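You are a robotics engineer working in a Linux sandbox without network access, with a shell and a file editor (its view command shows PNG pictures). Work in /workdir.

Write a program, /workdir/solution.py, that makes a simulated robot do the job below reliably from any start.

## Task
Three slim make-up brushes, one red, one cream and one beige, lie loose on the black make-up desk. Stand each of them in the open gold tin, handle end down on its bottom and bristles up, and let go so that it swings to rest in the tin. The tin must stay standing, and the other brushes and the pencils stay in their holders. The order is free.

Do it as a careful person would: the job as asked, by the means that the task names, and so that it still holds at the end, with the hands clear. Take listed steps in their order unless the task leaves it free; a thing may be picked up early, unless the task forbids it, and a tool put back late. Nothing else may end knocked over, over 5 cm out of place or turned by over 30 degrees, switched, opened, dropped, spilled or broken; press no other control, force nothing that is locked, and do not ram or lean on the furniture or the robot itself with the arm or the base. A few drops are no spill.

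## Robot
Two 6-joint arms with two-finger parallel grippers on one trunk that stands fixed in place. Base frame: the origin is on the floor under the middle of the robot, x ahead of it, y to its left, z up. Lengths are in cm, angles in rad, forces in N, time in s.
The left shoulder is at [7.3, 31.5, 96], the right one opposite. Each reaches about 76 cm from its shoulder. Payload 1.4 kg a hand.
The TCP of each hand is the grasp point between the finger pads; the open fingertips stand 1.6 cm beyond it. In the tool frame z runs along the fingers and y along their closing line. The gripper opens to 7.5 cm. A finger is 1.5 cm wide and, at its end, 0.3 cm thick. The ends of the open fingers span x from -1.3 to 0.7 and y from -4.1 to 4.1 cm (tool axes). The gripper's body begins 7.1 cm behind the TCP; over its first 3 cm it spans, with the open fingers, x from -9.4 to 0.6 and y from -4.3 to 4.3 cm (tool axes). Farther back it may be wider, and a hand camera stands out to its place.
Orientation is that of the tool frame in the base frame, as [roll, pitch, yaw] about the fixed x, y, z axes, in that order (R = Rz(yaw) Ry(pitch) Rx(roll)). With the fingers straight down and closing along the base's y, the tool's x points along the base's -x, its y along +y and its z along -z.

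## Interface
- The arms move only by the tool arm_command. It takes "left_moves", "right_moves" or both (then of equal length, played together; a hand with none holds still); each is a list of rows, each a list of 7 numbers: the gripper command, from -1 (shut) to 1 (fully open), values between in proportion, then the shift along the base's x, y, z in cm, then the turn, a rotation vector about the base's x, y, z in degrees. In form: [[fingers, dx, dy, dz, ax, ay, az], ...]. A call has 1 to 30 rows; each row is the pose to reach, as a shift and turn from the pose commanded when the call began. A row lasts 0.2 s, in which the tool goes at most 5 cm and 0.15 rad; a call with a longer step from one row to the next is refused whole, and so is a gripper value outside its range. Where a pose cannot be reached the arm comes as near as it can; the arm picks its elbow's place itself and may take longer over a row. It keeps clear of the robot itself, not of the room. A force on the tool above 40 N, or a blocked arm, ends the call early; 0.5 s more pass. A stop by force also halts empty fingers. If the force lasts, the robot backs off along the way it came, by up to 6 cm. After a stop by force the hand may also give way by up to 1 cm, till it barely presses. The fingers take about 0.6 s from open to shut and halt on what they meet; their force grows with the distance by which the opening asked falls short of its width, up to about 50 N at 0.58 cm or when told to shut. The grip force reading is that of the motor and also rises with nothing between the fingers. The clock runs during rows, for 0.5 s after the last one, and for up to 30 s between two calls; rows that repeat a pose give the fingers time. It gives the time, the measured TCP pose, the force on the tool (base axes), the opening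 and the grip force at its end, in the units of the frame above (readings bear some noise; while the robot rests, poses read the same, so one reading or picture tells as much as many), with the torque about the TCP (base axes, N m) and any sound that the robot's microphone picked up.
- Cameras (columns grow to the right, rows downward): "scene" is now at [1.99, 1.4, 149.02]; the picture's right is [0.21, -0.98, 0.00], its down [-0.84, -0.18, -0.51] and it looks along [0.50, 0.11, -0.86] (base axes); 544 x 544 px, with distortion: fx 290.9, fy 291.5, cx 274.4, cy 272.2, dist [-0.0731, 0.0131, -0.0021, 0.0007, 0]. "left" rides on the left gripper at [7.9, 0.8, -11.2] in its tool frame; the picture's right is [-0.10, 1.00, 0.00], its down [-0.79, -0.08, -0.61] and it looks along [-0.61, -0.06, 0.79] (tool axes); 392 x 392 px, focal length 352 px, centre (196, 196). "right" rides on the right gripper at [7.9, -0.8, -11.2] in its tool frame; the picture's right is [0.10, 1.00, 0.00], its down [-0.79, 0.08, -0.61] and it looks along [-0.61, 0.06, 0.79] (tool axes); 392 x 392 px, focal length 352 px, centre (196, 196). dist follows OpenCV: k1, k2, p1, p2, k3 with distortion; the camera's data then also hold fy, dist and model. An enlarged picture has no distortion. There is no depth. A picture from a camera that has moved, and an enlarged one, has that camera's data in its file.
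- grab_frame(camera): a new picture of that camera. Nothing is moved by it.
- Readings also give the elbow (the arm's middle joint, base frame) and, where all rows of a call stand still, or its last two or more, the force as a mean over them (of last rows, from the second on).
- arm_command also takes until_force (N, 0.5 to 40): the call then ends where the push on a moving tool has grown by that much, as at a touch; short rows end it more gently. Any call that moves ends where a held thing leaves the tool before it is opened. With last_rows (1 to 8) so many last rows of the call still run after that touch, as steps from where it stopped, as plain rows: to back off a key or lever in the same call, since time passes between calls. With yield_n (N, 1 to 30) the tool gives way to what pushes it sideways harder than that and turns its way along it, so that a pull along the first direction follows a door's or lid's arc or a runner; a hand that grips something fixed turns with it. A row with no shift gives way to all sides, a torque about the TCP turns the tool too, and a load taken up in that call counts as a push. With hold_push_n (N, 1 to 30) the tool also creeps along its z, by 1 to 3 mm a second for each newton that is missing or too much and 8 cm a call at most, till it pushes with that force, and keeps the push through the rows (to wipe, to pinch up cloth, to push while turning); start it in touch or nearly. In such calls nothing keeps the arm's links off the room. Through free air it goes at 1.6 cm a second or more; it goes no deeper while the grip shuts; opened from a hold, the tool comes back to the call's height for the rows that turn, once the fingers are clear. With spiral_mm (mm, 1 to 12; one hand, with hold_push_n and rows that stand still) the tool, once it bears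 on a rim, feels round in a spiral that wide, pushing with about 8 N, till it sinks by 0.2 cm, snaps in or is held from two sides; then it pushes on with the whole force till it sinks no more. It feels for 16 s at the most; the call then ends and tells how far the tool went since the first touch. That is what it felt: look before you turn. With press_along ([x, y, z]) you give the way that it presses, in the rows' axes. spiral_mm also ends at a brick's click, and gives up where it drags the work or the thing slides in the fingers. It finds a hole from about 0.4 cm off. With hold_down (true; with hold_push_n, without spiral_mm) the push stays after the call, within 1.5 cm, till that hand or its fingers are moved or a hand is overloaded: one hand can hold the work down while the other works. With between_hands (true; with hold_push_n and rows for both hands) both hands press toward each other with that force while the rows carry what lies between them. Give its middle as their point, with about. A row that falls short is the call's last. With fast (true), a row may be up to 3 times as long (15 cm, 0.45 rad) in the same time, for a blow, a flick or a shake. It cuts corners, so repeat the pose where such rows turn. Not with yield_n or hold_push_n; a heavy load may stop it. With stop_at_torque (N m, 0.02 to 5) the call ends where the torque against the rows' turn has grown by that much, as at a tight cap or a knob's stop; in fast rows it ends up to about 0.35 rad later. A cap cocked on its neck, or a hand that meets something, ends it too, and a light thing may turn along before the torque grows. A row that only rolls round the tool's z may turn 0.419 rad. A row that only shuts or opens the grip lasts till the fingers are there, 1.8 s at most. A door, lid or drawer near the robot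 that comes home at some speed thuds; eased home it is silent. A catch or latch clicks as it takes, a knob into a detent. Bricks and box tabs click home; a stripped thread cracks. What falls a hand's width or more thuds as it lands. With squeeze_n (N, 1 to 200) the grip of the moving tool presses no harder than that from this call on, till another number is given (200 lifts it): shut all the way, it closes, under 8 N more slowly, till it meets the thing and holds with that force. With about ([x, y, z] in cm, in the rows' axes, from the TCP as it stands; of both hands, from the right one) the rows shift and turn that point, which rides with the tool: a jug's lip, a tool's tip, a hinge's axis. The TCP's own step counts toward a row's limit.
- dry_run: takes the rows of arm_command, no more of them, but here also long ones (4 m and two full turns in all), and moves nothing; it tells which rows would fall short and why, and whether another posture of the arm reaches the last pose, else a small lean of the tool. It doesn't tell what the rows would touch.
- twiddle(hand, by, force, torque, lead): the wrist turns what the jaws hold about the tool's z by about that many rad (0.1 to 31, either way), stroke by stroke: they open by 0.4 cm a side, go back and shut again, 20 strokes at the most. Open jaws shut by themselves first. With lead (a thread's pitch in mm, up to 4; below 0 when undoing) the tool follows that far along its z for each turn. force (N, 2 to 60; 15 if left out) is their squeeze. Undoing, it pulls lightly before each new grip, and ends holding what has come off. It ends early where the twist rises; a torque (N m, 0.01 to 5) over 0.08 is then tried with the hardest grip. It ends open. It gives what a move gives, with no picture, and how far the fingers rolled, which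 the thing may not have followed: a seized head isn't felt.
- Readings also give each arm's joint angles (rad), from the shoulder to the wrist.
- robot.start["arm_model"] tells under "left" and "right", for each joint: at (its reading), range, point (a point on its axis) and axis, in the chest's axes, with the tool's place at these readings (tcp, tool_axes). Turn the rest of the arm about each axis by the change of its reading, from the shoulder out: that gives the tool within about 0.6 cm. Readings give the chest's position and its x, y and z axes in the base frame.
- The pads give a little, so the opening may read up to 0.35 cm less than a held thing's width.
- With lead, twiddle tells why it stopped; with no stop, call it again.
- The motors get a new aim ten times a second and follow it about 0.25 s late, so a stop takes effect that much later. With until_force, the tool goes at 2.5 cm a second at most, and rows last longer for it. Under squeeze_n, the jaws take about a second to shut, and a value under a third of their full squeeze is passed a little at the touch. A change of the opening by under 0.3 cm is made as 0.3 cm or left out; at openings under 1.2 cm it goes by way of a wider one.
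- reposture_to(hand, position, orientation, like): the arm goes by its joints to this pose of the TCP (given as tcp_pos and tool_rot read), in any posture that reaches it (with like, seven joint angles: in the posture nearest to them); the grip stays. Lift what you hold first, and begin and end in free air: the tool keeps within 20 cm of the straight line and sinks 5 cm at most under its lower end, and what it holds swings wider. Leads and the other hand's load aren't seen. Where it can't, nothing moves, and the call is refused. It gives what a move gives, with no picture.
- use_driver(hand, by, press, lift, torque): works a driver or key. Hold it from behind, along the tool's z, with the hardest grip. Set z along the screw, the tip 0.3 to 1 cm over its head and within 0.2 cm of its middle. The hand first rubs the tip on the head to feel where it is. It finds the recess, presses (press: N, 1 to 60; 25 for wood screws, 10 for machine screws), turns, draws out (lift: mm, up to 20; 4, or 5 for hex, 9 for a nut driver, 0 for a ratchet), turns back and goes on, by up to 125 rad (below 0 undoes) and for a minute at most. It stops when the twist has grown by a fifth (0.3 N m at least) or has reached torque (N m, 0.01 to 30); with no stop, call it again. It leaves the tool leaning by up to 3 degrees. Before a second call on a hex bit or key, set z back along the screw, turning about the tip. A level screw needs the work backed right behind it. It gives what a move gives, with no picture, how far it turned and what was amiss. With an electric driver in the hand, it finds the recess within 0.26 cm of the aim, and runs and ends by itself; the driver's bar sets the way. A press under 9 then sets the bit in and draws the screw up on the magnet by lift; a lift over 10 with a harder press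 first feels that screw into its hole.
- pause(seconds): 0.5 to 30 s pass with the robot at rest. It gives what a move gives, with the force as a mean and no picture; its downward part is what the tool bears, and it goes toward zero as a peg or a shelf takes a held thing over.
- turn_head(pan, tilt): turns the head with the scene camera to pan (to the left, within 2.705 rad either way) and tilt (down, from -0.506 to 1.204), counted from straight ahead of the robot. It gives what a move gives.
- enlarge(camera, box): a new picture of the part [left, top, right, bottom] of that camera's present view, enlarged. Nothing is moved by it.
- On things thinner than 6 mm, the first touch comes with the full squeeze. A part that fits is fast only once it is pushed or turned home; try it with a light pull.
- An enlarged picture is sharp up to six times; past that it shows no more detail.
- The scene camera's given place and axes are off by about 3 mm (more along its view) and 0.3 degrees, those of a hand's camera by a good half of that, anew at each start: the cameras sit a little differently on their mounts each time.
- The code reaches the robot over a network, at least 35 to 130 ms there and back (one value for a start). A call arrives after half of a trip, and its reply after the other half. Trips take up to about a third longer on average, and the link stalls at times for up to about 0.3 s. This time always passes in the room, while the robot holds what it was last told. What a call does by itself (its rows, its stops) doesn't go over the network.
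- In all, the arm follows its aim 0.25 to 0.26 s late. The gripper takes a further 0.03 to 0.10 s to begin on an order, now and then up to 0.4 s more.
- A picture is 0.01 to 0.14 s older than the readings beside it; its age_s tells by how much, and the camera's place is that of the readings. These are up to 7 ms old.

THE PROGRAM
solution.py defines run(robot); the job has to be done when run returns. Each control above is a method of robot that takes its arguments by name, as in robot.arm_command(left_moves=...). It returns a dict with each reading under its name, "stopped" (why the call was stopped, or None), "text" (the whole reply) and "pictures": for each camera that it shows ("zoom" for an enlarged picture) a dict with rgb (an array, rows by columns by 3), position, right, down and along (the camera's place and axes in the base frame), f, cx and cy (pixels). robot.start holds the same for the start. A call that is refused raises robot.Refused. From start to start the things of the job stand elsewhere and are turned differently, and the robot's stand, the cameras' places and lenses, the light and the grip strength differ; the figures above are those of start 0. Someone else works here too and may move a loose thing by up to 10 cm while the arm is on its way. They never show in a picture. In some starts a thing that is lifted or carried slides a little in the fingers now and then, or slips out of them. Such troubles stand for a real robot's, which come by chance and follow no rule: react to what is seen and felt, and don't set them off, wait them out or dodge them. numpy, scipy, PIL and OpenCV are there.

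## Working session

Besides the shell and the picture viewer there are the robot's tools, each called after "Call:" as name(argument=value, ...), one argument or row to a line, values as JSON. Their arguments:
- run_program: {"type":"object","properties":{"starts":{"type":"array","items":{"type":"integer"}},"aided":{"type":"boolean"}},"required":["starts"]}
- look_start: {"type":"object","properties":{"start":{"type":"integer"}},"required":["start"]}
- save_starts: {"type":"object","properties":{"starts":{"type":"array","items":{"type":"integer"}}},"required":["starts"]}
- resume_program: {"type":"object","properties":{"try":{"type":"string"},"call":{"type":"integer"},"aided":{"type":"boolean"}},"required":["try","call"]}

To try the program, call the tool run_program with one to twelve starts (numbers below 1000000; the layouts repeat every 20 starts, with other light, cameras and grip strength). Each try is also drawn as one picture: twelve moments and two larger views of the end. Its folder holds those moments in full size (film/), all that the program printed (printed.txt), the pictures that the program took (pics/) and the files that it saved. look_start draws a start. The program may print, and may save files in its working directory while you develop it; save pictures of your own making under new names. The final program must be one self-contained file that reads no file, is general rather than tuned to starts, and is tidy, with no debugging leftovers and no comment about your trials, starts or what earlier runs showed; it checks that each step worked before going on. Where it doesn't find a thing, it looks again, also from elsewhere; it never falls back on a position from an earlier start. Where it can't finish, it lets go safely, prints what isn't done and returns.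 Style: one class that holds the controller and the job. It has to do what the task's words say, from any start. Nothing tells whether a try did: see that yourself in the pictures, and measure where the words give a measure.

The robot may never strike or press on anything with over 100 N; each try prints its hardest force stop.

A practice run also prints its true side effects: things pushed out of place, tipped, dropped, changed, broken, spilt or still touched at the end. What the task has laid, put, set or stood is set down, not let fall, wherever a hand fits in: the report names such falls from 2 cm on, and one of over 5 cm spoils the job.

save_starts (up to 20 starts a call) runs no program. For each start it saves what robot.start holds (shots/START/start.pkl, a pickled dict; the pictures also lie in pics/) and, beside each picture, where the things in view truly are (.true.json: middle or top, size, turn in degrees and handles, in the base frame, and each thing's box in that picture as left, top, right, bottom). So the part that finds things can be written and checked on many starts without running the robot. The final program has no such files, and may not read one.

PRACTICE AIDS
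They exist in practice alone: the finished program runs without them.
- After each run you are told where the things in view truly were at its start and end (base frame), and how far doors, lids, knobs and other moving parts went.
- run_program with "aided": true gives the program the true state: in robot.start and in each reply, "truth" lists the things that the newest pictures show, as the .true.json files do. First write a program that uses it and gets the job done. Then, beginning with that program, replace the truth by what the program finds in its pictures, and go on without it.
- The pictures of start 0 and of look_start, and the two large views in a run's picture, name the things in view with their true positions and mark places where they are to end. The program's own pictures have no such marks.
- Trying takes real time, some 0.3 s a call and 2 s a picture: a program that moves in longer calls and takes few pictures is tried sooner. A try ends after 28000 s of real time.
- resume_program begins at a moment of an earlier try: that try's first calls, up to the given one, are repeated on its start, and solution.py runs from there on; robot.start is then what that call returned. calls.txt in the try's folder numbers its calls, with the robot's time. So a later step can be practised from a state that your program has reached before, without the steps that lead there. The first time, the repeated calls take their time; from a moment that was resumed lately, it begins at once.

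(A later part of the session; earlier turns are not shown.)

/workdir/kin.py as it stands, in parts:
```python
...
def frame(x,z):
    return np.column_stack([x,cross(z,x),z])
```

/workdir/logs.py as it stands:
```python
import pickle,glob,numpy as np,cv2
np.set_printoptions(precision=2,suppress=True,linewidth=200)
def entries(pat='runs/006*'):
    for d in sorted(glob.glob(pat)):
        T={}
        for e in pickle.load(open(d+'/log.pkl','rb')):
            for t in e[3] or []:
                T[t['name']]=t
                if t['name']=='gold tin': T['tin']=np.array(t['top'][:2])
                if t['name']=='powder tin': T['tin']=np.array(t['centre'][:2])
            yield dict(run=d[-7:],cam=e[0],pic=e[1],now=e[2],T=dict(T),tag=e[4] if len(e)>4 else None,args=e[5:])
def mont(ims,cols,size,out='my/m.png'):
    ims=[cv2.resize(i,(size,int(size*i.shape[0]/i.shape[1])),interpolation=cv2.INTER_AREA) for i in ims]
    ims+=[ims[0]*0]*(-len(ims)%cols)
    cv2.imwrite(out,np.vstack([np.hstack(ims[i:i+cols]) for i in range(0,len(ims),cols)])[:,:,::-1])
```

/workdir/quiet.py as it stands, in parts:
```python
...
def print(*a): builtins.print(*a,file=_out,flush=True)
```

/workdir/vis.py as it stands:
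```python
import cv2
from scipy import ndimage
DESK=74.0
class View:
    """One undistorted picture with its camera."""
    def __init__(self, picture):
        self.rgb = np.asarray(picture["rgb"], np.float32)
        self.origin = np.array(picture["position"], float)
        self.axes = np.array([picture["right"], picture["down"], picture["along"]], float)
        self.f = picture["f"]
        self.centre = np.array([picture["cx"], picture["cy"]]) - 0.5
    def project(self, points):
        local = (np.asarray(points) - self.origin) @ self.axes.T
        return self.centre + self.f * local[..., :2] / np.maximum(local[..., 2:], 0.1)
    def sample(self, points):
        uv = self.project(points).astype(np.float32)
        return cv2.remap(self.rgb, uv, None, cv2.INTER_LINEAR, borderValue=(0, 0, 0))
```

View /workdir/my/m.png

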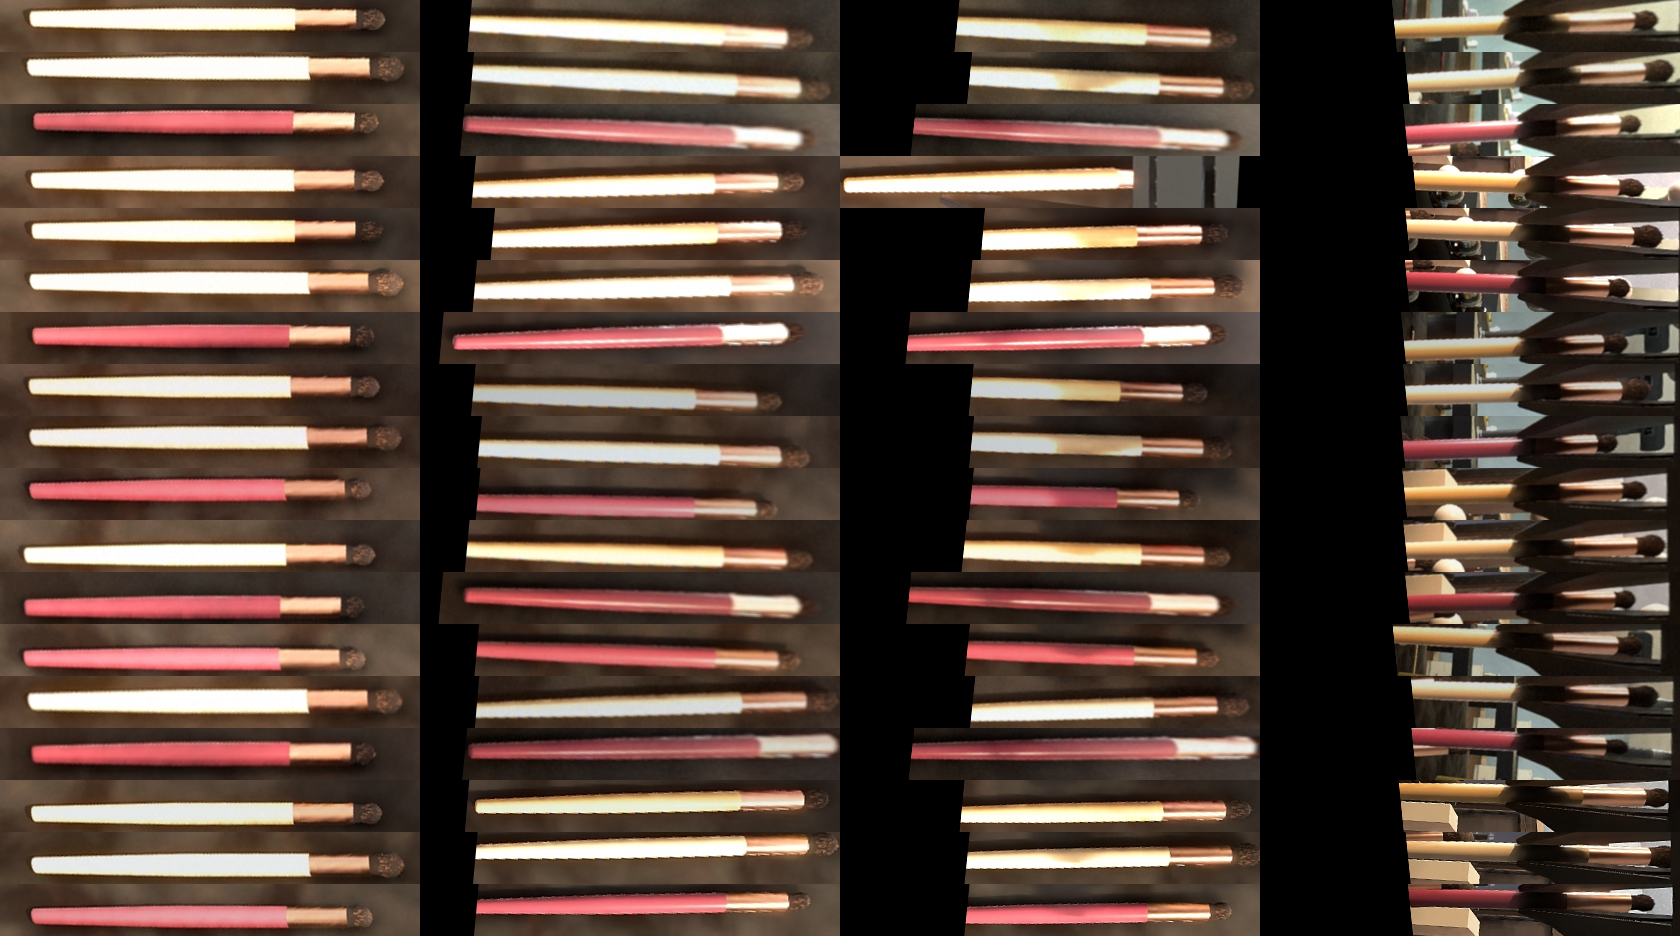

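```bash
cd /workdir; cat > /tmp/f.py <<'E'
import sys; sys.path.insert(0,'.')
from logs import *
exec(open('kin.py').read()+open('vis.py').read())
PINCH=np.array([-.4,0,1.05])
BR={'eyeshadow brush':1.4,'blending brush':1.6,'brow brush':1.1}
def pose(e): return np.array(e['now']['left_tcp_pos']),Rot.from_euler('xyz',e['now']['left_tool_rot']).as_matrix()
def land(e,ax):
    p,R=pose(e); v=View(e['pic']); s=np.arange(0,7,.05)
    S,Tt=np.meshgrid(s,np.arange(-.3,.31,.05))
    r=v.sample(p+(PINCH-ax*S[...,None]+np.array([0,1,0])*Tt[...,None])@R.T)[...,0].mean(0)
    l=np.log(r+12); d=ndimage.gaussian_filter1d(l,2,order=1); d[:20]=0
    return s[d.argmin()],d.min()
g=None
for e in entries():
    if e['tag']=='grasp': g=e
    if e['tag']=='held': h=e
    if e['tag']=='over': o=e
    if e['tag']=='down': dn=e
    if e['tag']=='downz':
        n,tip,ax=e['args']; L=g['T'][n]['size'][2]
        a=land(g,ax);b=land(h,ax);c=land(dn,ax)
        out=[]
        for x in(g,o,e):
            p,R=pose(x); pin=p+R@PINCH; cen=pin+R@ax*(L/2-BR[n]-a[0]); out.append(x['T'][n]['centre']-cen)
        print(e['run'],n[:4],np.array([a[0],b[0],c[0]]),np.array([a[1],b[1]]),*out,o['T'][n]['tilt'],round(np.degrees(np.arccos(-(pose(o)[1]@ax)[2]))))
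E
python3 /tmp/f.py; grep -B28 -A6 DOWN runs/006_start34/out.txt | tail -36 | grep -v "gold\|'tilt': 90" | cut -c1-120 | paste - - | tr -s ' '
```

```text
start22 eyes [5.25 5.45 5.4 ] [-0.18 -0.15] [-0.01  0.98 -0.16] [ 0.   -0.07 -1.01] [ 0.05 -0.17 -0.94] 9 8
start22 blen [5.05 5.2  5.15] [-0.17 -0.14] [-0.04  0.81 -0.15] [-0.09 -0.11 -0.97] [ 0.03 -0.16 -0.87] 9 8
start22 brow [3.9 4.  4. ] [-0.15 -0.11] [-0.07  0.6  -0.11] [-0.08 -0.04 -0.8 ] [ 0.02  0.16 -0.68] 9 8
start25 eyes [3.6  3.55 3.45] [-0.2  -0.07] [ 0.07  0.4  -0.4 ] [ 0.01 -0.13 -0.46] [-0.01 -0.1  -0.44] 8 8
start25 blen [4.75 4.75 4.7 ] [-0.13 -0.12] [ 0.21  0.43 -0.14] [-0.   -0.17 -0.45] [ 0.   -0.07 -0.47] 8 8
start25 brow [3.55 6.85 3.5 ] [-0.14 -0.13] [ 0.24  0.26 -0.11] [ 0.02 -0.08 -0.42] [-0.04  0.15 -0.33] 8 8
start31 eyes [3.   6.65 2.95] [-0.14 -0.24] [-0.61 -0.44 -0.5 ] [-0.43  0.    1.16] [-0.63  0.17  1.27] 7 8
start31 blen [4.05 6.65 6.75] [-0.2  -0.26] [-0.29 -0.2  -0.18] [-0.44 -0.05  1.1 ] [-0.56 -0.09  1.29] 6 8
start31 brow [2.95 6.6  5.85] [-0.16 -0.24] [-0.39 -0.33 -0.25] [-0.45 -0.    1.07] [-0.55  0.17  1.29] 6 8
start33 eyes [4.4  6.65 6.7 ] [-0.26 -0.3 ] [0.24 0.78 0.15] [ 0.04 -0.12 -0.94] [ 0.04 -0.16 -0.89] 7 8
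start33 blen [5.1 6.7 6.7] [-0.3  -0.25] [0.09 0.74 0.22] [-0.05 -0.2  -1.04] [-0.02 -0.16 -0.81] 7 8
start33 brow [3.9  6.75 6.7 ] [-0.2 -0.3] [0.09 0.61 0.26] [-0.02 -0.07 -0.77] [ 0.09  0.13 -0.77] 7 7
start34 eyes [5.4  5.35 6.55] [-0.21 -0.11] [0.58 0.96 0.64] [ 0.39 -0.64 -2.33] [ 0.36 -0.61 -2.26] 7 8
start34 blen [4.85 4.8  4.75] [-0.26 -0.24] [0.48 0.59 0.63] [ 0.32 -0.55 -2.12] [ 0.31 -0.61 -2.06] 7 8
start34 brow [3.7  3.7  3.65] [-0.08 -0.13] [0.64 0.41 0.73] [ 0.32 -0.65 -1.88] [ 0.31 -0.53 -1.78] 7 9
start35 eyes [5.9  5.85 5.8 ] [-0.2  -0.12] [ 0.67  1.86 -0.02] [ 0.62  0.57 -2.62] [ 0.75  0.58 -2.64] 11 8
start35 blen [5.6 5.5 5.5] [-0.14 -0.13] [ 0.33  1.31 -0.16] [ 0.41  0.66 -2.42] [ 0.49  0.53 -2.33] 12 8
start35 brow [4.4 6.5 6.5] [-0.16 -0.37] [ 0.54  1.19 -0.14] [ 0.67  0.37 -2.32] [ 0.9   0.74 -2.21] 6 8
--	 lag [0.36 0.08 1.67] [ 0.79 -0.84 -0.25]
109.2 left [44.08, 22.99, 82.28] [7.1, -4.8, -2.8] 0.84 52.3 None []	 lag [-0. 0.11 -0.34] [ 0.57 -0.1 -0.23]
bump (np.float64(-0.49999999999999983), 0.5)	114.7 left [60.4, 31.21, 99.13] [-3.7, -1.2, 0.7] 0.84 51.8 None []
 lag [-0.07 -0.01 0.35] [ 0.62 0.06 -0.06]	115.5 left [60.45, 31.22, 96.73] [0.7, -0.3, 1.1] 0.84 52.2 None []
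 lag [-0.02 -0. 0.45] [ 0.51 -0.1 -0.14]	 powder tin {'centre': [59.3, 32.6, 78.1], 'yaw': 69.0, 'tilt': 0, 'foot_top_z': [74.0, 82.2]}
 blending brush {'centre': [61.6, 32.3, 82.4], 'yaw': 85.0, 'tilt': 30, 'foot_top_z': [74.1, 90.6]}	 eyeshadow brush {'centre': [61.0, 31.4, 81.9], 'yaw': 71.0, 'tilt': 30, 'foot_top_z': [74.2, 89.6]}
 brow brush {'centre': [61.4, 30.7, 91.1], 'yaw': 142.0, 'tilt': 7, 'foot_top_z': [82.7, 99.5]}	ERR [ 1.01 -1.39 -1.56]
116.4 left [59.57, 32.45, 94.68] [1.6, -0.8, 1.9] 0.84 52.1 None []	 lag [ 0.09 -0.13 0.29] [0.03 0.14 0.21]
117.6 left [59.46, 31.12, 93.49] [0.0, -0.2, 1.9] 0.84 52.0 None []	 lag [0. 0.29 0.65] [ 0.36 -0.31 0. ]
119.6 left [58.96, 31.15, 89.49] [-0.8, 0.0, 3.1] 0.84 52.1 None []	 lag [0.03 0.06 0.61] [ 0.22 -0.29 -0.07]
120.6 left [58.95, 31.05, 88.88] [-1.9, 1.4, 3.1] 0.84 52.0 None []	 lag [ 0.02 -0.04 0.6 ] [ 0.22 -0.29 -0.07]
121.5 left [59.0, 31.15, 88.38] [0.7, 0.7, 2.4] 0.84 51.7 None []	 lag [0.07 0.06 0.7 ] [ 0.2 -0.41 -0.07]
122.5 left [59.24, 31.12, 88.32] [-1.5, 0.7, 3.5] 0.84 52.2 None []	 lag [0.31 0.03 1.24] [ 0.3 -1.17 -0.01]
123.5 left [59.52, 31.21, 88.31] [-4.5, -0.5, 4.0] 0.84 52.1 None []	 lag [0.59 0.12 1.83] [ 0.35 -2.22 -0. ]
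DOWN	 powder tin {'centre': [60.6, 32.0, 78.1], 'yaw': 75.0, 'tilt': 0, 'foot_top_z': [74.0, 82.2]}
 blending brush {'centre': [62.9, 32.3, 82.4], 'yaw': 92.0, 'tilt': 29, 'foot_top_z': [74.1, 90.8]}	 eyeshadow brush {'centre': [62.4, 31.4, 81.9], 'yaw': 80.0, 'tilt': 30, 'foot_top_z': [74.2, 89.7]}
 brow brush {'centre': [60.6, 30.8, 82.8], 'yaw': 143.0, 'tilt': 6, 'foot_top_z': [74.3, 91.2]}	124.6 left [59.33, 31.12, 87.66] [-2.6, -0.7, 1.7] 2.64 0.1 None []
```

```bash
cd /workdir; mkdir -p src; cat > src/a_head.py <<'E'
"""Stand the three loose make-up brushes in the open gold tin, bristles up.

Lengths are in cm and, unless said otherwise, in the robot's base frame. A brush's "shaft" is
its handle with the metal ferrule; the dark bristles hardly show against the desk.
"""
from itertools import product
from types import SimpleNamespace

import cv2
import numpy as np
from numpy.linalg import norm
from scipy import ndimage
from scipy.spatial.transform import Rotation

UP = np.array([0.0, 0.0, 1.0])

DESK_Z = 74.0
BRUSHES = 3
BRUSH_RADIUS = 0.5
SHAFT = 16.1
FERRULE = 3.0
BRISTLES = 1.6
TIN_RADIUS = 3.1
TIN_HEIGHT = 8.2
TIN_FLOOR = 0.4
TALLEST = 21.0

# The part of the desk's plane that the arms can work in.
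AREA_LOW = np.array([24.0, -24.0])
AREA_HIGH = np.array([78.0, 54.0])
MAP_STEP = 0.15

E
cat > src/b_geom.py <<'E'

# ---------------------------------------------------------------- geometry

def unit(vector):
    return np.asarray(vector, float) / norm(vector)


def cross(a, b):
    return np.array([a[1] * b[2] - a[2] * b[1], a[2] * b[0] - a[0] * b[2],
                     a[0] * b[1] - a[1] * b[0]])


def level(vector):
    """The horizontal unit vector that points the same way."""
    return unit([vector[0], vector[1], 0.0])


def bearing(degrees):
    """Horizontal unit vectors at these angles from the x axis."""
    angle = np.radians(degrees)
    return np.stack([np.cos(angle), np.sin(angle), np.zeros_like(angle)], -1)


def spin(axis, angle):
    x, y, z = axis
    skew = np.array([[0, -z, y], [z, 0, -x], [-y, x, 0]])
    return np.eye(3) + np.sin(angle) * skew + (1 - np.cos(angle)) * skew @ skew


def angle_about(axis, a, b):
    return np.arctan2(axis @ cross(a, b), a @ b - (a @ axis) * (b @ axis))


def turn_between(axes, new_axes):
    return Rotation.from_matrix(new_axes @ axes.T).as_rotvec()


def segment_distance(points, a, b):
    share = np.clip((points - a) @ (b - a) / ((b - a) @ (b - a)), 0, 1)
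    return norm(points - a - share[..., None] * (b - a), axis=-1)


def grid(low, high, step, z):
    """Points of a horizontal rectangle, x by rows and y by columns."""
    x, y = np.meshgrid(np.arange(low[0], high[0], step), np.arange(low[1], high[1], step),
                       indexing="ij")
    return np.stack([x, y, np.full_like(x, z)], -1)


def disc(diameter):
    size = int(diameter / MAP_STEP) | 1
    return cv2.getStructuringElement(cv2.MORPH_ELLIPSE, (size, size))


def read_map(desk_map, points):
    """Values of a map of the work area under these points."""
    cells = np.round((points[..., :2] - AREA_LOW) / MAP_STEP).astype(int)
    cells = np.clip(cells, 0, np.array(desk_map.shape) - 1)
    return desk_map[cells[..., 0], cells[..., 1]]

E
cat > src/c_vision.py <<'E'

# ---------------------------------------------------------------- pictures

def make_view(picture):
    return SimpleNamespace(
        rgb=np.asarray(picture["rgb"], np.float32), eye=np.array(picture["position"], float),
        axes=np.array([picture["right"], picture["down"], picture["along"]], float),
        f=picture["f"], centre=np.array([picture["cx"], picture["cy"]]) - 0.5)


def project(view, points):
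    local = (np.asarray(points) - view.eye) @ view.axes.T
    return view.centre + view.f * local[..., :2] / np.maximum(local[..., 2:], 0.1)


def sample(view, points, image=None):
    """What the picture, or an image made from it, shows at a 2-D array of points."""
    pixels = project(view, points).astype(np.float32)
    return cv2.remap(view.rgb if image is None else image, pixels, None, cv2.INTER_LINEAR,
                     borderMode=cv2.BORDER_REPLICATE)


def in_picture(view, points):
    pixels = project(view, points)
    return ((pixels > 0) & (pixels < np.array(view.rgb.shape[1::-1]) - 1)).all(-1)


def along_sight(eye, points, z):
    """Where the lines of sight through these points are at height z."""
    return eye + (points - eye) * (z - eye[2]) / (points[..., 2:] - eye[2])


def behind_tin(eye, points, tin, margin=0.4):
    """Whether these points fall within the tin's outline as seen from the eye."""
    hidden = np.zeros(points.shape[:-1], bool)
    for height in np.linspace(0, TIN_HEIGHT, 7):
        offset = along_sight(eye, points, DESK_Z + height) - tin
        hidden |= np.hypot(offset[..., 0], offset[..., 1]) < TIN_RADIUS + margin
    return hidden


def lightness(rgb):
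    """Log brightness in red, where all three shafts stand out from the desk."""
    return np.log(rgb[..., 0] + 12)


def goldness(rgb):
    red, green, blue = np.moveaxis(cv2.GaussianBlur(rgb, (0, 0), 1.0), -1, 0)
    yellow = (np.minimum(red, green) - blue) / (red + 25)
    return np.clip(yellow / 0.36, 0, 1)


def tin_outline(eye, tin, margin):
    """Offsets from the tin's foot to points that far outside its outline."""
    away = level(tin - eye)
    side = cross(UP, away)
    arc = np.linspace(0.25, np.pi - 0.25, 9)[:, None]
    heights = np.linspace(0.5, TIN_HEIGHT - 0.5, 9)[:, None] * UP
    wide, deep = TIN_RADIUS + margin, TIN_RADIUS + 1.3 * margin
    return np.vstack([wide * np.cos(arc) * side - deep * np.sin(arc) * away,
                      wide * np.cos(arc) * side + deep * np.sin(arc) * away + TIN_HEIGHT * UP,
                      heights + wide * side, heights - wide * side])


def find_tin(view, low=AREA_LOW, high=AREA_HIGH):
    """The foot of the upright tin within these bounds, or None, by its gold outline."""
    gold = goldness(view.rgb)
    feature = gold + 0.4 * lightness(view.rgb)
    tin = np.append((low + high) / 2, DESK_Z)
    for step, margin in ((0.6, 1.0), (0.2, 0.5), (0.06, 0.25)):
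        places = grid(low, high, step, DESK_Z).reshape(-1, 1, 3)
        inner = places + tin_outline(view.eye, tin, -margin)
        outer = places + tin_outline(view.eye, tin, margin)
        edge = np.tanh(np.maximum(sample(view, inner, feature) - sample(view, outer, feature), 0)
                       / 0.6)
        body = sample(view, places + tin_outline(view.eye, tin, -1.0), gold)
        score = edge.mean(1) * np.minimum(np.percentile(body, 35, axis=1) / 0.7, 1)
        tin = places[score.argmax(), 0]
        low, high = tin[:2] - 3 * step, tin[:2] + 3 * step
    find_tin.score = score.max()  # DEV
    return tin if score.max() > 0.5 else None


def strip(view, origin, way, side, stations, offsets):
    """Points and colours of a band along a line: offsets by rows, stations by columns."""
    points = origin + stations[None, :, None] * way + offsets[:, None, None] * side
    return points, sample(view, points)


def ridge(light, step):
    """How far each point of a strip outshines the ground on both sides, and that ground."""
    smooth = ndimage.uniform_filter1d(light, round(0.4 / step) | 1, axis=0, mode="nearest")
    rows = np.arange(len(light))
    ground = np.max([np.median([smooth[np.clip(rows + sign * round(gap / step), 0, rows[-1])]
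                                for gap in (0.85, 1.1, 1.35)], 0) for sign in (-1, 1)], 0)
    return smooth - ground, ground


def trace_shaft(view, a, b, normal=UP, slack=1.0, tin=None):
    """Follow the slim bright bar near the segment a-b, in the plane with this normal.

    Gives its two ends in the same order, whether each was seen to end there, and its colour
    and width from one to the other; or None.
    """
    step = 0.05
    middle, way, half = (a + b) / 2, unit(b - a), norm(b - a) / 2
    side = unit(cross(normal, way))
    stations = np.arange(-half, half, 0.2)
    offsets = np.arange(-slack - 1.5, slack + 1.5, step)
    points, colours = strip(view, middle, way, side, stations, offsets)
    response = np.clip(ridge(lightness(colours), step)[0], 0, 1.5) * in_picture(view, points)
    rows = np.flatnonzero(abs(offsets) <= slack)
    lines = np.array(list(product(rows, rows)))
    crossed = np.round(np.linspace(lines[:, 0], lines[:, 1], len(stations), axis=1)).astype(int)
    first, last = offsets[lines[response[crossed, np.arange(len(stations))].sum(1).argmax()]]
    a, b = a + first * side, b + last * side

    stations, offsets = np.arange(-20, 20, step), np.arange(-32, 33) * step
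    core, near = abs(offsets) < 0.22, abs(offsets) < 0.8
    for _ in range(3):
        middle, way, half = (a + b) / 2, unit(b - a), norm(b - a) / 2
        side = unit(cross(normal, way))
        points, colours = strip(view, middle, way, side, stations, offsets)
        contrast, ground = (x[len(offsets) // 2] for x in ridge(lightness(colours), step))
        line = points[len(offsets) // 2]
        hidden = ~in_picture(view, line)
        if tin is not None:
            hidden |= behind_tin(view.eye, line, tin)
        seed = (abs(stations) < half) & ~hidden & (contrast > 0.3)
        if seed.sum() * step < 3:
            return None
        lit = (ndimage.uniform_filter1d(contrast, 3)
               > np.clip(0.45 * np.median(contrast[seed]), 0.3, 0.6)) & ~hidden
        runs = ndimage.label(ndimage.binary_closing(lit | hidden, np.ones(9)))[0]
        if not (seed & lit).any():
            return None
        lit &= runs == np.bincount(runs[seed & lit]).argmax()
        if lit.sum() * step < 3:
            return None
        red = colours[near][:, lit, 0]
        halfway = (np.percentile(red, 80, axis=0) + np.exp(ground[lit]) - 12) / 2
        cover = np.clip((red - halfway) / (0.4 * halfway + 1) + 0.5, 1e-3, 1)
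        fit = np.polyfit(stations[lit], offsets[near] @ cover / cover.sum(0), 1)
        a, b = (middle + s * way + np.polyval(fit, s) * side for s in stations[lit][[0, -1]])
    cut = ndimage.binary_dilation(hidden, np.ones(11))[lit][[0, -1]]
    return SimpleNamespace(
        ends=[a, b], seen=~cut, length=norm(b - a), contrast=np.median(contrast[lit]),
        stations=stations[lit] - stations[lit][0], widths=cover.sum(0) * step,
        colours=colours[core][:, lit].mean(0))


def ferrule_evidence(shaft, from_end):
    """How much an end looks like the ferrule: a change of colour, and no taper."""
    end = (from_end > 0.4) & (from_end < FERRULE - 0.5)
    next_to_it = (from_end > FERRULE + 0.5) & (from_end < FERRULE + 2)
    if not (end.any() and next_to_it.any()):
        return 0.0
    tone = np.log(shaft.colours + 12)
    change = np.median(tone[end], 0) - np.median(tone[next_to_it], 0)
    girth = np.median(shaft.widths[next_to_it]) / np.percentile(shaft.widths, 85)
    return min(norm(change - change.mean()), 0.3) + 2 * girth


def as_brush(shaft):
    """The lying brush that a traced bar is, or None if it has another size or colour."""
    if shaft is None or not shaft.seen.any():
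        return None
    red, green, blue = np.median(shaft.colours, 0)
    if not (0.55 < np.median(shaft.widths) < 1.35 and shaft.contrast > 0.5
            and red > 0.93 * max(green, blue)
            and (11.5 if shaft.seen.all() else 5) < shaft.length < SHAFT + BRISTLES + 1):
        return None
    a, b = shaft.ends
    if not shaft.seen.all():
        a, b = (a, a + SHAFT * unit(b - a)) if shaft.seen[0] else (b + SHAFT * unit(a - b), b)
    evidence = (ferrule_evidence(shaft, shaft.stations[-1] - shaft.stations)
                - ferrule_evidence(shaft, shaft.stations))
    butt, neck = (a, b) if evidence > 0 else (b, a)
    return SimpleNamespace(butt=butt, neck=neck, way=unit(butt - neck), red=green < 0.62 * red,
                           evidence=evidence, shaft=shaft,  # DEV
                           sure=bool(shaft.seen.all() and abs(evidence) > 0.1))


def find_brushes(view, tin):
    """The brushes that lie on the desk in this picture."""
    points = grid(AREA_LOW, AREA_HIGH, MAP_STEP, DESK_Z + BRUSH_RADIUS)
    light = cv2.GaussianBlur(lightness(sample(view, points)), (0, 0), 1.0)
    slim = cv2.morphologyEx(light, cv2.MORPH_TOPHAT, disc(1.8)) > 0.45
    slim &= in_picture(view, points) & ~behind_tin(view.eye, points, tin)
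    lines = cv2.HoughLinesP(slim.astype(np.uint8), 1, np.pi / 180, 25,
                            minLineLength=4.5 / MAP_STEP, maxLineGap=2)
    seeds = [] if lines is None else [(points[r0, c0], points[r1, c1])
                                      for c0, r0, c1, r1 in lines[:, 0]]
    traced, brushes = [], []
    for a, b in sorted(seeds, key=lambda seed: -norm(seed[0] - seed[1])):
        if any(segment_distance(np.array([a, b]), *ends).max() < 1.0 for ends in traced):
            continue
        shaft = trace_shaft(view, a, b, slack=0.6, tin=tin)
        if shaft is None or any(segment_distance(np.array(shaft.ends), *ends).max() < 1.0
                                for ends in traced):
            continue
        traced.append(shaft.ends)
        brush = as_brush(shaft)
        if brush and on_bare_desk(view, brush):
            brushes.append(brush)
    return brushes


def edginess(colours):
    """Strength of sharp edges in a picture of the desk's plane at the scale of the maps."""
    tone = np.log(colours + 12)
    fine, coarse = (cv2.GaussianBlur(tone, (0, 0), sigma) for sigma in (1.0, 2.5))
    return abs(fine - coarse).max(-1)


def on_bare_desk(view, brush):
    """Whether the ground beside a bar is mostly the dark, plain desk top."""
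    offsets = np.arange(-3.3, 3.31, MAP_STEP)
    _, colours = strip(view, brush.neck, brush.way, cross(UP, brush.way),
                       np.arange(0, SHAFT, MAP_STEP), offsets)
    light = lightness(colours)
    bare = (edginess(colours) < 0.06) & (light < np.median(light[abs(offsets) < 0.25]) - 0.4)
    sides = [bare[sign * offsets > 1.7].mean() for sign in (-1, 1)]
    brush.sides = sides  # DEV
    return max(sides) > 0.6 and min(sides) > 0.3


def map_clutter(view, tin, brushes):
    """Maps of where the picture shows other things, and of how tall they may be."""
    points = grid(AREA_LOW, AREA_HIGH, MAP_STEP, DESK_Z)
    colours = sample(view, points)
    known = behind_tin(view.eye, points, tin, 1.3)
    for brush in brushes:
        known |= segment_distance(points, brush.butt, brush.neck - BRISTLES * brush.way) < 2.2
    light = np.log(colours.max(-1) + 12)
    busy = (edginess(colours) > 0.075) | (light > np.median(light) + 0.8)
    busy = cv2.morphologyEx((busy & ~known).astype(np.uint8), cv2.MORPH_CLOSE, disc(6.5))
    busy = cv2.morphologyEx(busy, cv2.MORPH_OPEN, disc(1.8))
    busy = (cv2.dilate(busy, disc(0.8)) > 0) & ~known
    heights, standing = np.zeros(busy.shape, np.float32), busy.copy()
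    for height in np.arange(1.5, TALLEST + 0.1, 1.5):
        heights[standing] = height
        standing &= read_map(busy, along_sight(view.eye, points + height * UP, DESK_Z))
    return busy, heights

E
cat > /tmp/h.py <<'E'
import sys,time; sys.path.insert(0,'.')
from logs import *
exec(''.join(open('src/'+f).read() for f in('a_head.py','b_geom.py','c_vision.py')))
N=['eyeshadow brush','blending brush','brow brush']; ims=[]; st={}
for e in entries():
    if e['cam']!='zoom': continue
    v=make_view(e['pic']); T=e['T']
    if e['tag']=='survey':
        t0=time.time(); tin=find_tin(v); t1=time.time(); B=find_brushes(v,tin); t2=time.time(); busy,H=map_clutter(v,tin,B)
        st.setdefault('survey',[]).append([find_tin.score,*(tin[:2]-T.get('tin',tin[:2])),t1-t0,t2-t1,time.time()-t2])
        ly=[n for n in N if T[n]['tilt']>70]
        for b in B: st.setdefault('brush',[]).append([b.evidence*np.sign(b.evidence)*b.way[1],b.shaft.length,b.shaft.contrast,np.median(b.shaft.widths),*sorted(b.sides)])
        if len(B)!=len(ly): print(e['run'],len(ly),[(b.butt,b.neck,b.shaft.length,b.shaft.seen,np.array(b.sides)) for b in B])
        if len(ly)==3 and (not ims or e['run']!=lr):
            lr=e['run']; im=sample(v,grid(AREA_LOW,AREA_HIGH,MAP_STEP,74)); im[busy,2]+=70; im[...,1]+=H*8; ims.append(np.clip(im,0,255).astype(np.uint8)[::-1,::-1])
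    elif e['tag']=='close':
        t=T[e['args'][0]]; c=np.array(t['centre']); b=as_brush(trace_shaft(v,c+[0,6,0],c-[0,6,0],slack=1.5))
        st.setdefault('close'+e['args'][0],[]).append([b.evidence,b.shaft.length,b.shaft.contrast,np.median(b.shaft.widths),b.red,*(b.butt-b.way*t['size'][2]/2-c)[:2]])
    else:
        tin=find_tin(v,T['tin']-12,T['tin']+12); st.setdefault(e['tag'],[]).append([find_tin.score,*((tin[:2] if tin is not None else 0)-T['tin'])])
for k,x in st.items(): x=np.array(x,float); print(k,len(x),x.min(0),np.median(x,0),x.max(0))
mont(ims[:8],4,400)
E
python3 /tmp/h.py
```

```text
start22 2 [(array([46.59, 28.48, 74.5 ]), array([46.66, 11.28, 74.5 ]), np.float64(17.20000000008768), array([ True,  True]), array([0.96, 0.97])), (array([47.46,  7.2 , 74.5 ]), array([47.46, -8.85, 74.5 ]), np.float64(16.050000000507026), array([ True,  True]), array([1.  , 0.98])), (array([76.19, 33.89, 74.5 ]), array([60.69, 29.54, 74.5 ]), np.float64(9.800000000043255), array([False,  True]), array([0.63, 0.54]))]
start25 2 [(array([46.26, 33.35, 74.5 ]), array([46.32, 15.45, 74.5 ]), np.float64(17.90000000389351), array([ True,  True]), array([0.96, 0.99])), (array([47.11, 12.28, 74.5 ]), array([47.2 , -3.62, 74.5 ]), np.float64(15.900000000524136), array([ True,  True]), array([1.  , 0.96])), (array([73.07, 17.26, 74.5 ]), array([57.12, 19.46, 74.5 ]), np.float64(9.900000125106901), array([ True, False]), array([0.73, 0.56]))]
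start25 2 [(array([39.86, 33.12, 74.5 ]), array([39.58, 16.23, 74.5 ]), np.float64(16.90000001569798), array([ True,  True]), array([0.99, 0.97])), (array([47.11, 12.25, 74.5 ]), array([47.2 , -3.65, 74.5 ]), np.float64(15.900000000058792), array([ True,  True]), array([1.  , 0.96])), (array([73.05, 17.25, 74.5 ]), array([57.1 , 19.47, 74.5 ]), np.float64(9.900000009085646), array([ True, False]), array([0.72, 0.56]))]
start28 3 [(array([47.12, 12.8 , 74.5 ]), array([47.13, -3.1 , 74.5 ]), np.float64(15.900000000591355), array([ True,  True]), array([1.  , 0.97]))]
start33 2 [(array([45.65, 33.68, 74.5 ]), array([45.74, 15.88, 74.5 ]), np.float64(17.800000000791844), array([ True,  True]), array([0.96, 0.98])), (array([46.53, 12.7 , 74.5 ]), array([46.67, -3.2 , 74.5 ]), np.float64(15.90000000122183), array([ True,  True]), array([1.  , 0.96])), (array([23.94, 31.72, 74.5 ]), array([24.08, 20.22, 74.5 ]), np.float64(11.500000038614626), array([ True,  True]), array([0.89, 0.41])), (array([83.97, 10.95, 74.5 ]), array([67.92, 12.27, 74.5 ]), np.float64(11.800000066694837), array([ True, False]), array([0.64, 0.41]))]
start33 1 [(array([46.53, 12.7 , 74.5 ]), array([46.67, -3.2 , 74.5 ]), np.float64(15.900000001154416), array([ True,  True]), array([1.  , 0.96])), (array([23.94, 31.72, 74.5 ]), array([24.08, 20.22, 74.5 ]), np.float64(11.500000012714588), array([ True,  True]), array([0.89, 0.43]))]
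start33 1 [(array([39.37, 32.86, 74.5 ]), array([39.97, 17.08, 74.5 ]), np.float64(15.800000000656064), array([ True,  True]), array([0.99, 0.99])), (array([23.94, 31.72, 74.5 ]), array([24.08, 20.22, 74.5 ]), np.float64(11.500000001473735), array([ True,  True]), array([0.88, 0.43]))]
start33 0 [(array([23.93, 31.68, 74.5 ]), array([24.09, 20.18, 74.5 ]), np.float64(11.500000166040323), array([ True,  True]), array([0.88, 0.42]))]
start34 2 [(array([52.04, 12.36, 74.5 ]), array([52.15, -3.69, 74.5 ]), np.float64(16.050000023985678), array([ True,  True]), array([1.  , 0.96])), (array([51.1 , 33.48, 74.5 ]), array([51.23, 15.78, 74.5 ]), np.float64(17.70000000020463), array([ True,  True]), array([0.96, 0.97])), (array([78.23, 36.69, 74.5 ]), array([62.36, 33.96, 74.5 ]), np.float64(8.900000041256838), array([False,  True]), array([0.65, 0.42]))]
start37 3 [(array([45.66, 28.58, 74.5 ]), array([45.68, 11.68, 74.5 ]), np.float64(16.90000000001139), array([ True,  True]), array([0.94, 0.97])), (array([39.1, 17.3, 74.5]), array([39.2,  1.2, 74.5]), np.float64(16.100000000181147), array([ True,  True]), array([0.97, 0.95])), (array([46.5,  7.7, 74.5]), array([46.52, -8.15, 74.5 ]), np.float64(15.85000000002463), array([ True,  True]), array([0.92, 0.95])), (array([24.  , 28.14, 74.5 ]), array([24.07, 16.24, 74.5 ]), np.float64(11.900000124094362), array([ True,  True]), array([0.89, 0.44]))]
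survey 34 [ 0.71 -0.64 -0.32  0.1   0.18  0.22] [ 0.8   0.03 -0.07  0.12  0.29  0.26] [0.91 0.64 0.26 0.17 0.48 0.31]
brush 61 [-0.26  8.9   0.74  0.89  0.41  0.63] [ 0.44 15.9   1.23  0.97  0.96  0.98] [ 0.58 17.9   1.37  1.09  0.99  1.  ]
tin 32 [ 0.78 -0.58 -0.28] [ 0.87  0.   -0.08] [0.94 0.62 0.34]
closeeyeshadow brush 7 [-0.32 16.1   0.72  0.94  0.   -0.4  -0.35] [-0.15 17.4   0.92  0.95  0.    0.11 -0.2 ] [ 0.43 17.6   1.    0.99  0.    0.39  0.15]
over 36 [ 0.78 -0.56 -0.3 ] [ 0.89  0.08 -0.03] [0.95 0.54 0.34]
in 18 [ 0.8  -0.5  -0.22] [0.88 0.12 0.  ] [0.94 0.56 0.34]
downz 18 [ 0.72 -0.68 -0.34] [ 0.77  0.02 -0.08] [0.88 0.52 0.28]
closeblending brush 7 [ 0.51 16.85  0.72  0.98  0.   -0.4  -0.07] [ 0.54 17.7   0.87  1.01  0.    0.2  -0.02] [ 0.55 17.8   1.    1.05  0.    0.54  0.28]
closebrow brush 12 [ 0.32 15.7   0.78  0.93  0.   -0.4  -0.17] [ 0.39 15.8   1.11  0.95  1.    0.12 -0.02] [ 0.57 16.    1.35  1.    1.    0.5   0.28]
```

View /workdir/my/m.png

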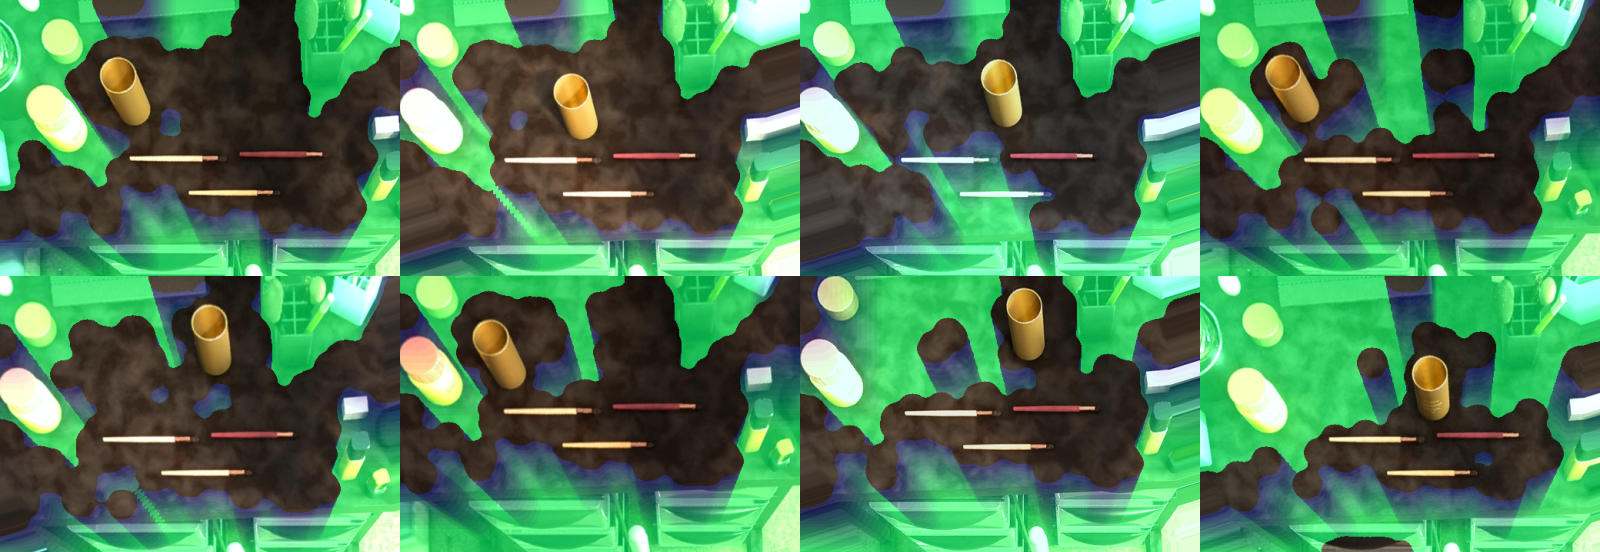

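```bash
cd /workdir; cat > /tmp/i.py <<'E'
import sys,time; sys.path.insert(0,'.')
from logs import *
exec(''.join(open('src/'+f).read() for f in('a_head.py','b_geom.py','c_vision.py')))
lr=None; ims=[]
for e in entries():
    if e['tag']=='survey' and e['run']!=lr:
        lr=e['run']; v=make_view(e['pic']); P=grid(AREA_LOW,AREA_HIGH,MAP_STEP,74); c=sample(v,P); tin=find_tin(v)
        o=np.array(e['T']['brow brush']['centre'])-[47,4,74.5]; Q=P-o
        free=((Q[...,0]>50)&(Q[...,0]<68)&(Q[...,1]>8)&(Q[...,1]<34)&~behind_tin(v.eye,P,tin,2))|((Q[...,0]>33)&(Q[...,0]<37)&(Q[...,1]>-5)&(Q[...,1]<38))
        E=edginess(c); tone=np.log(cv2.GaussianBlur(c,(0,0),2)+12); L=tone.max(-1); L-=np.median(L); ch=tone-tone.mean(-1,keepdims=True); ch=norm(ch-np.median(ch,(0,1)),axis=-1)
        print(lr,np.percentile(E[free],[50,99,100])*10,np.percentile(L[free],[0,50,99,100]),np.percentile(ch[free],[50,99,100]))
        if lr in('start28','start31','start37'): ims.append(np.clip(np.dstack([E/.2*255]*3),0,255).astype(np.uint8)[::-1,::-1])
mont(ims,3,500)
E
python3 /tmp/i.py
```

```text
start22 [0.18 0.74 1.31] [-0.48 -0.05  0.34  0.43] [0.03 0.13 0.18]
start25 [0.19 0.75 1.4 ] [-0.45  0.01  0.37  0.44] [0.03 0.11 0.13]
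start28 [0.19 0.73 1.2 ] [-0.53  0.03  0.36  0.43] [0.02 0.15 0.19]
start31 [0.23 0.88 1.71] [-0.49  0.01  0.36  0.43] [0.03 0.18 0.23]
start33 [0.2  0.75 1.26] [-0.51  0.03  0.35  0.42] [0.02 0.1  0.13]
start34 [0.19 0.76 1.53] [-0.45  0.01  0.33  0.42] [0.02 0.11 0.18]
start35 [0.22 0.91 1.63] [-0.65 -0.02  0.33  0.43] [0.03 0.17 0.2 ]
start37 [0.23 0.89 1.93] [-0.69 -0.05  0.32  0.41] [0.03 0.17 0.2 ]
```

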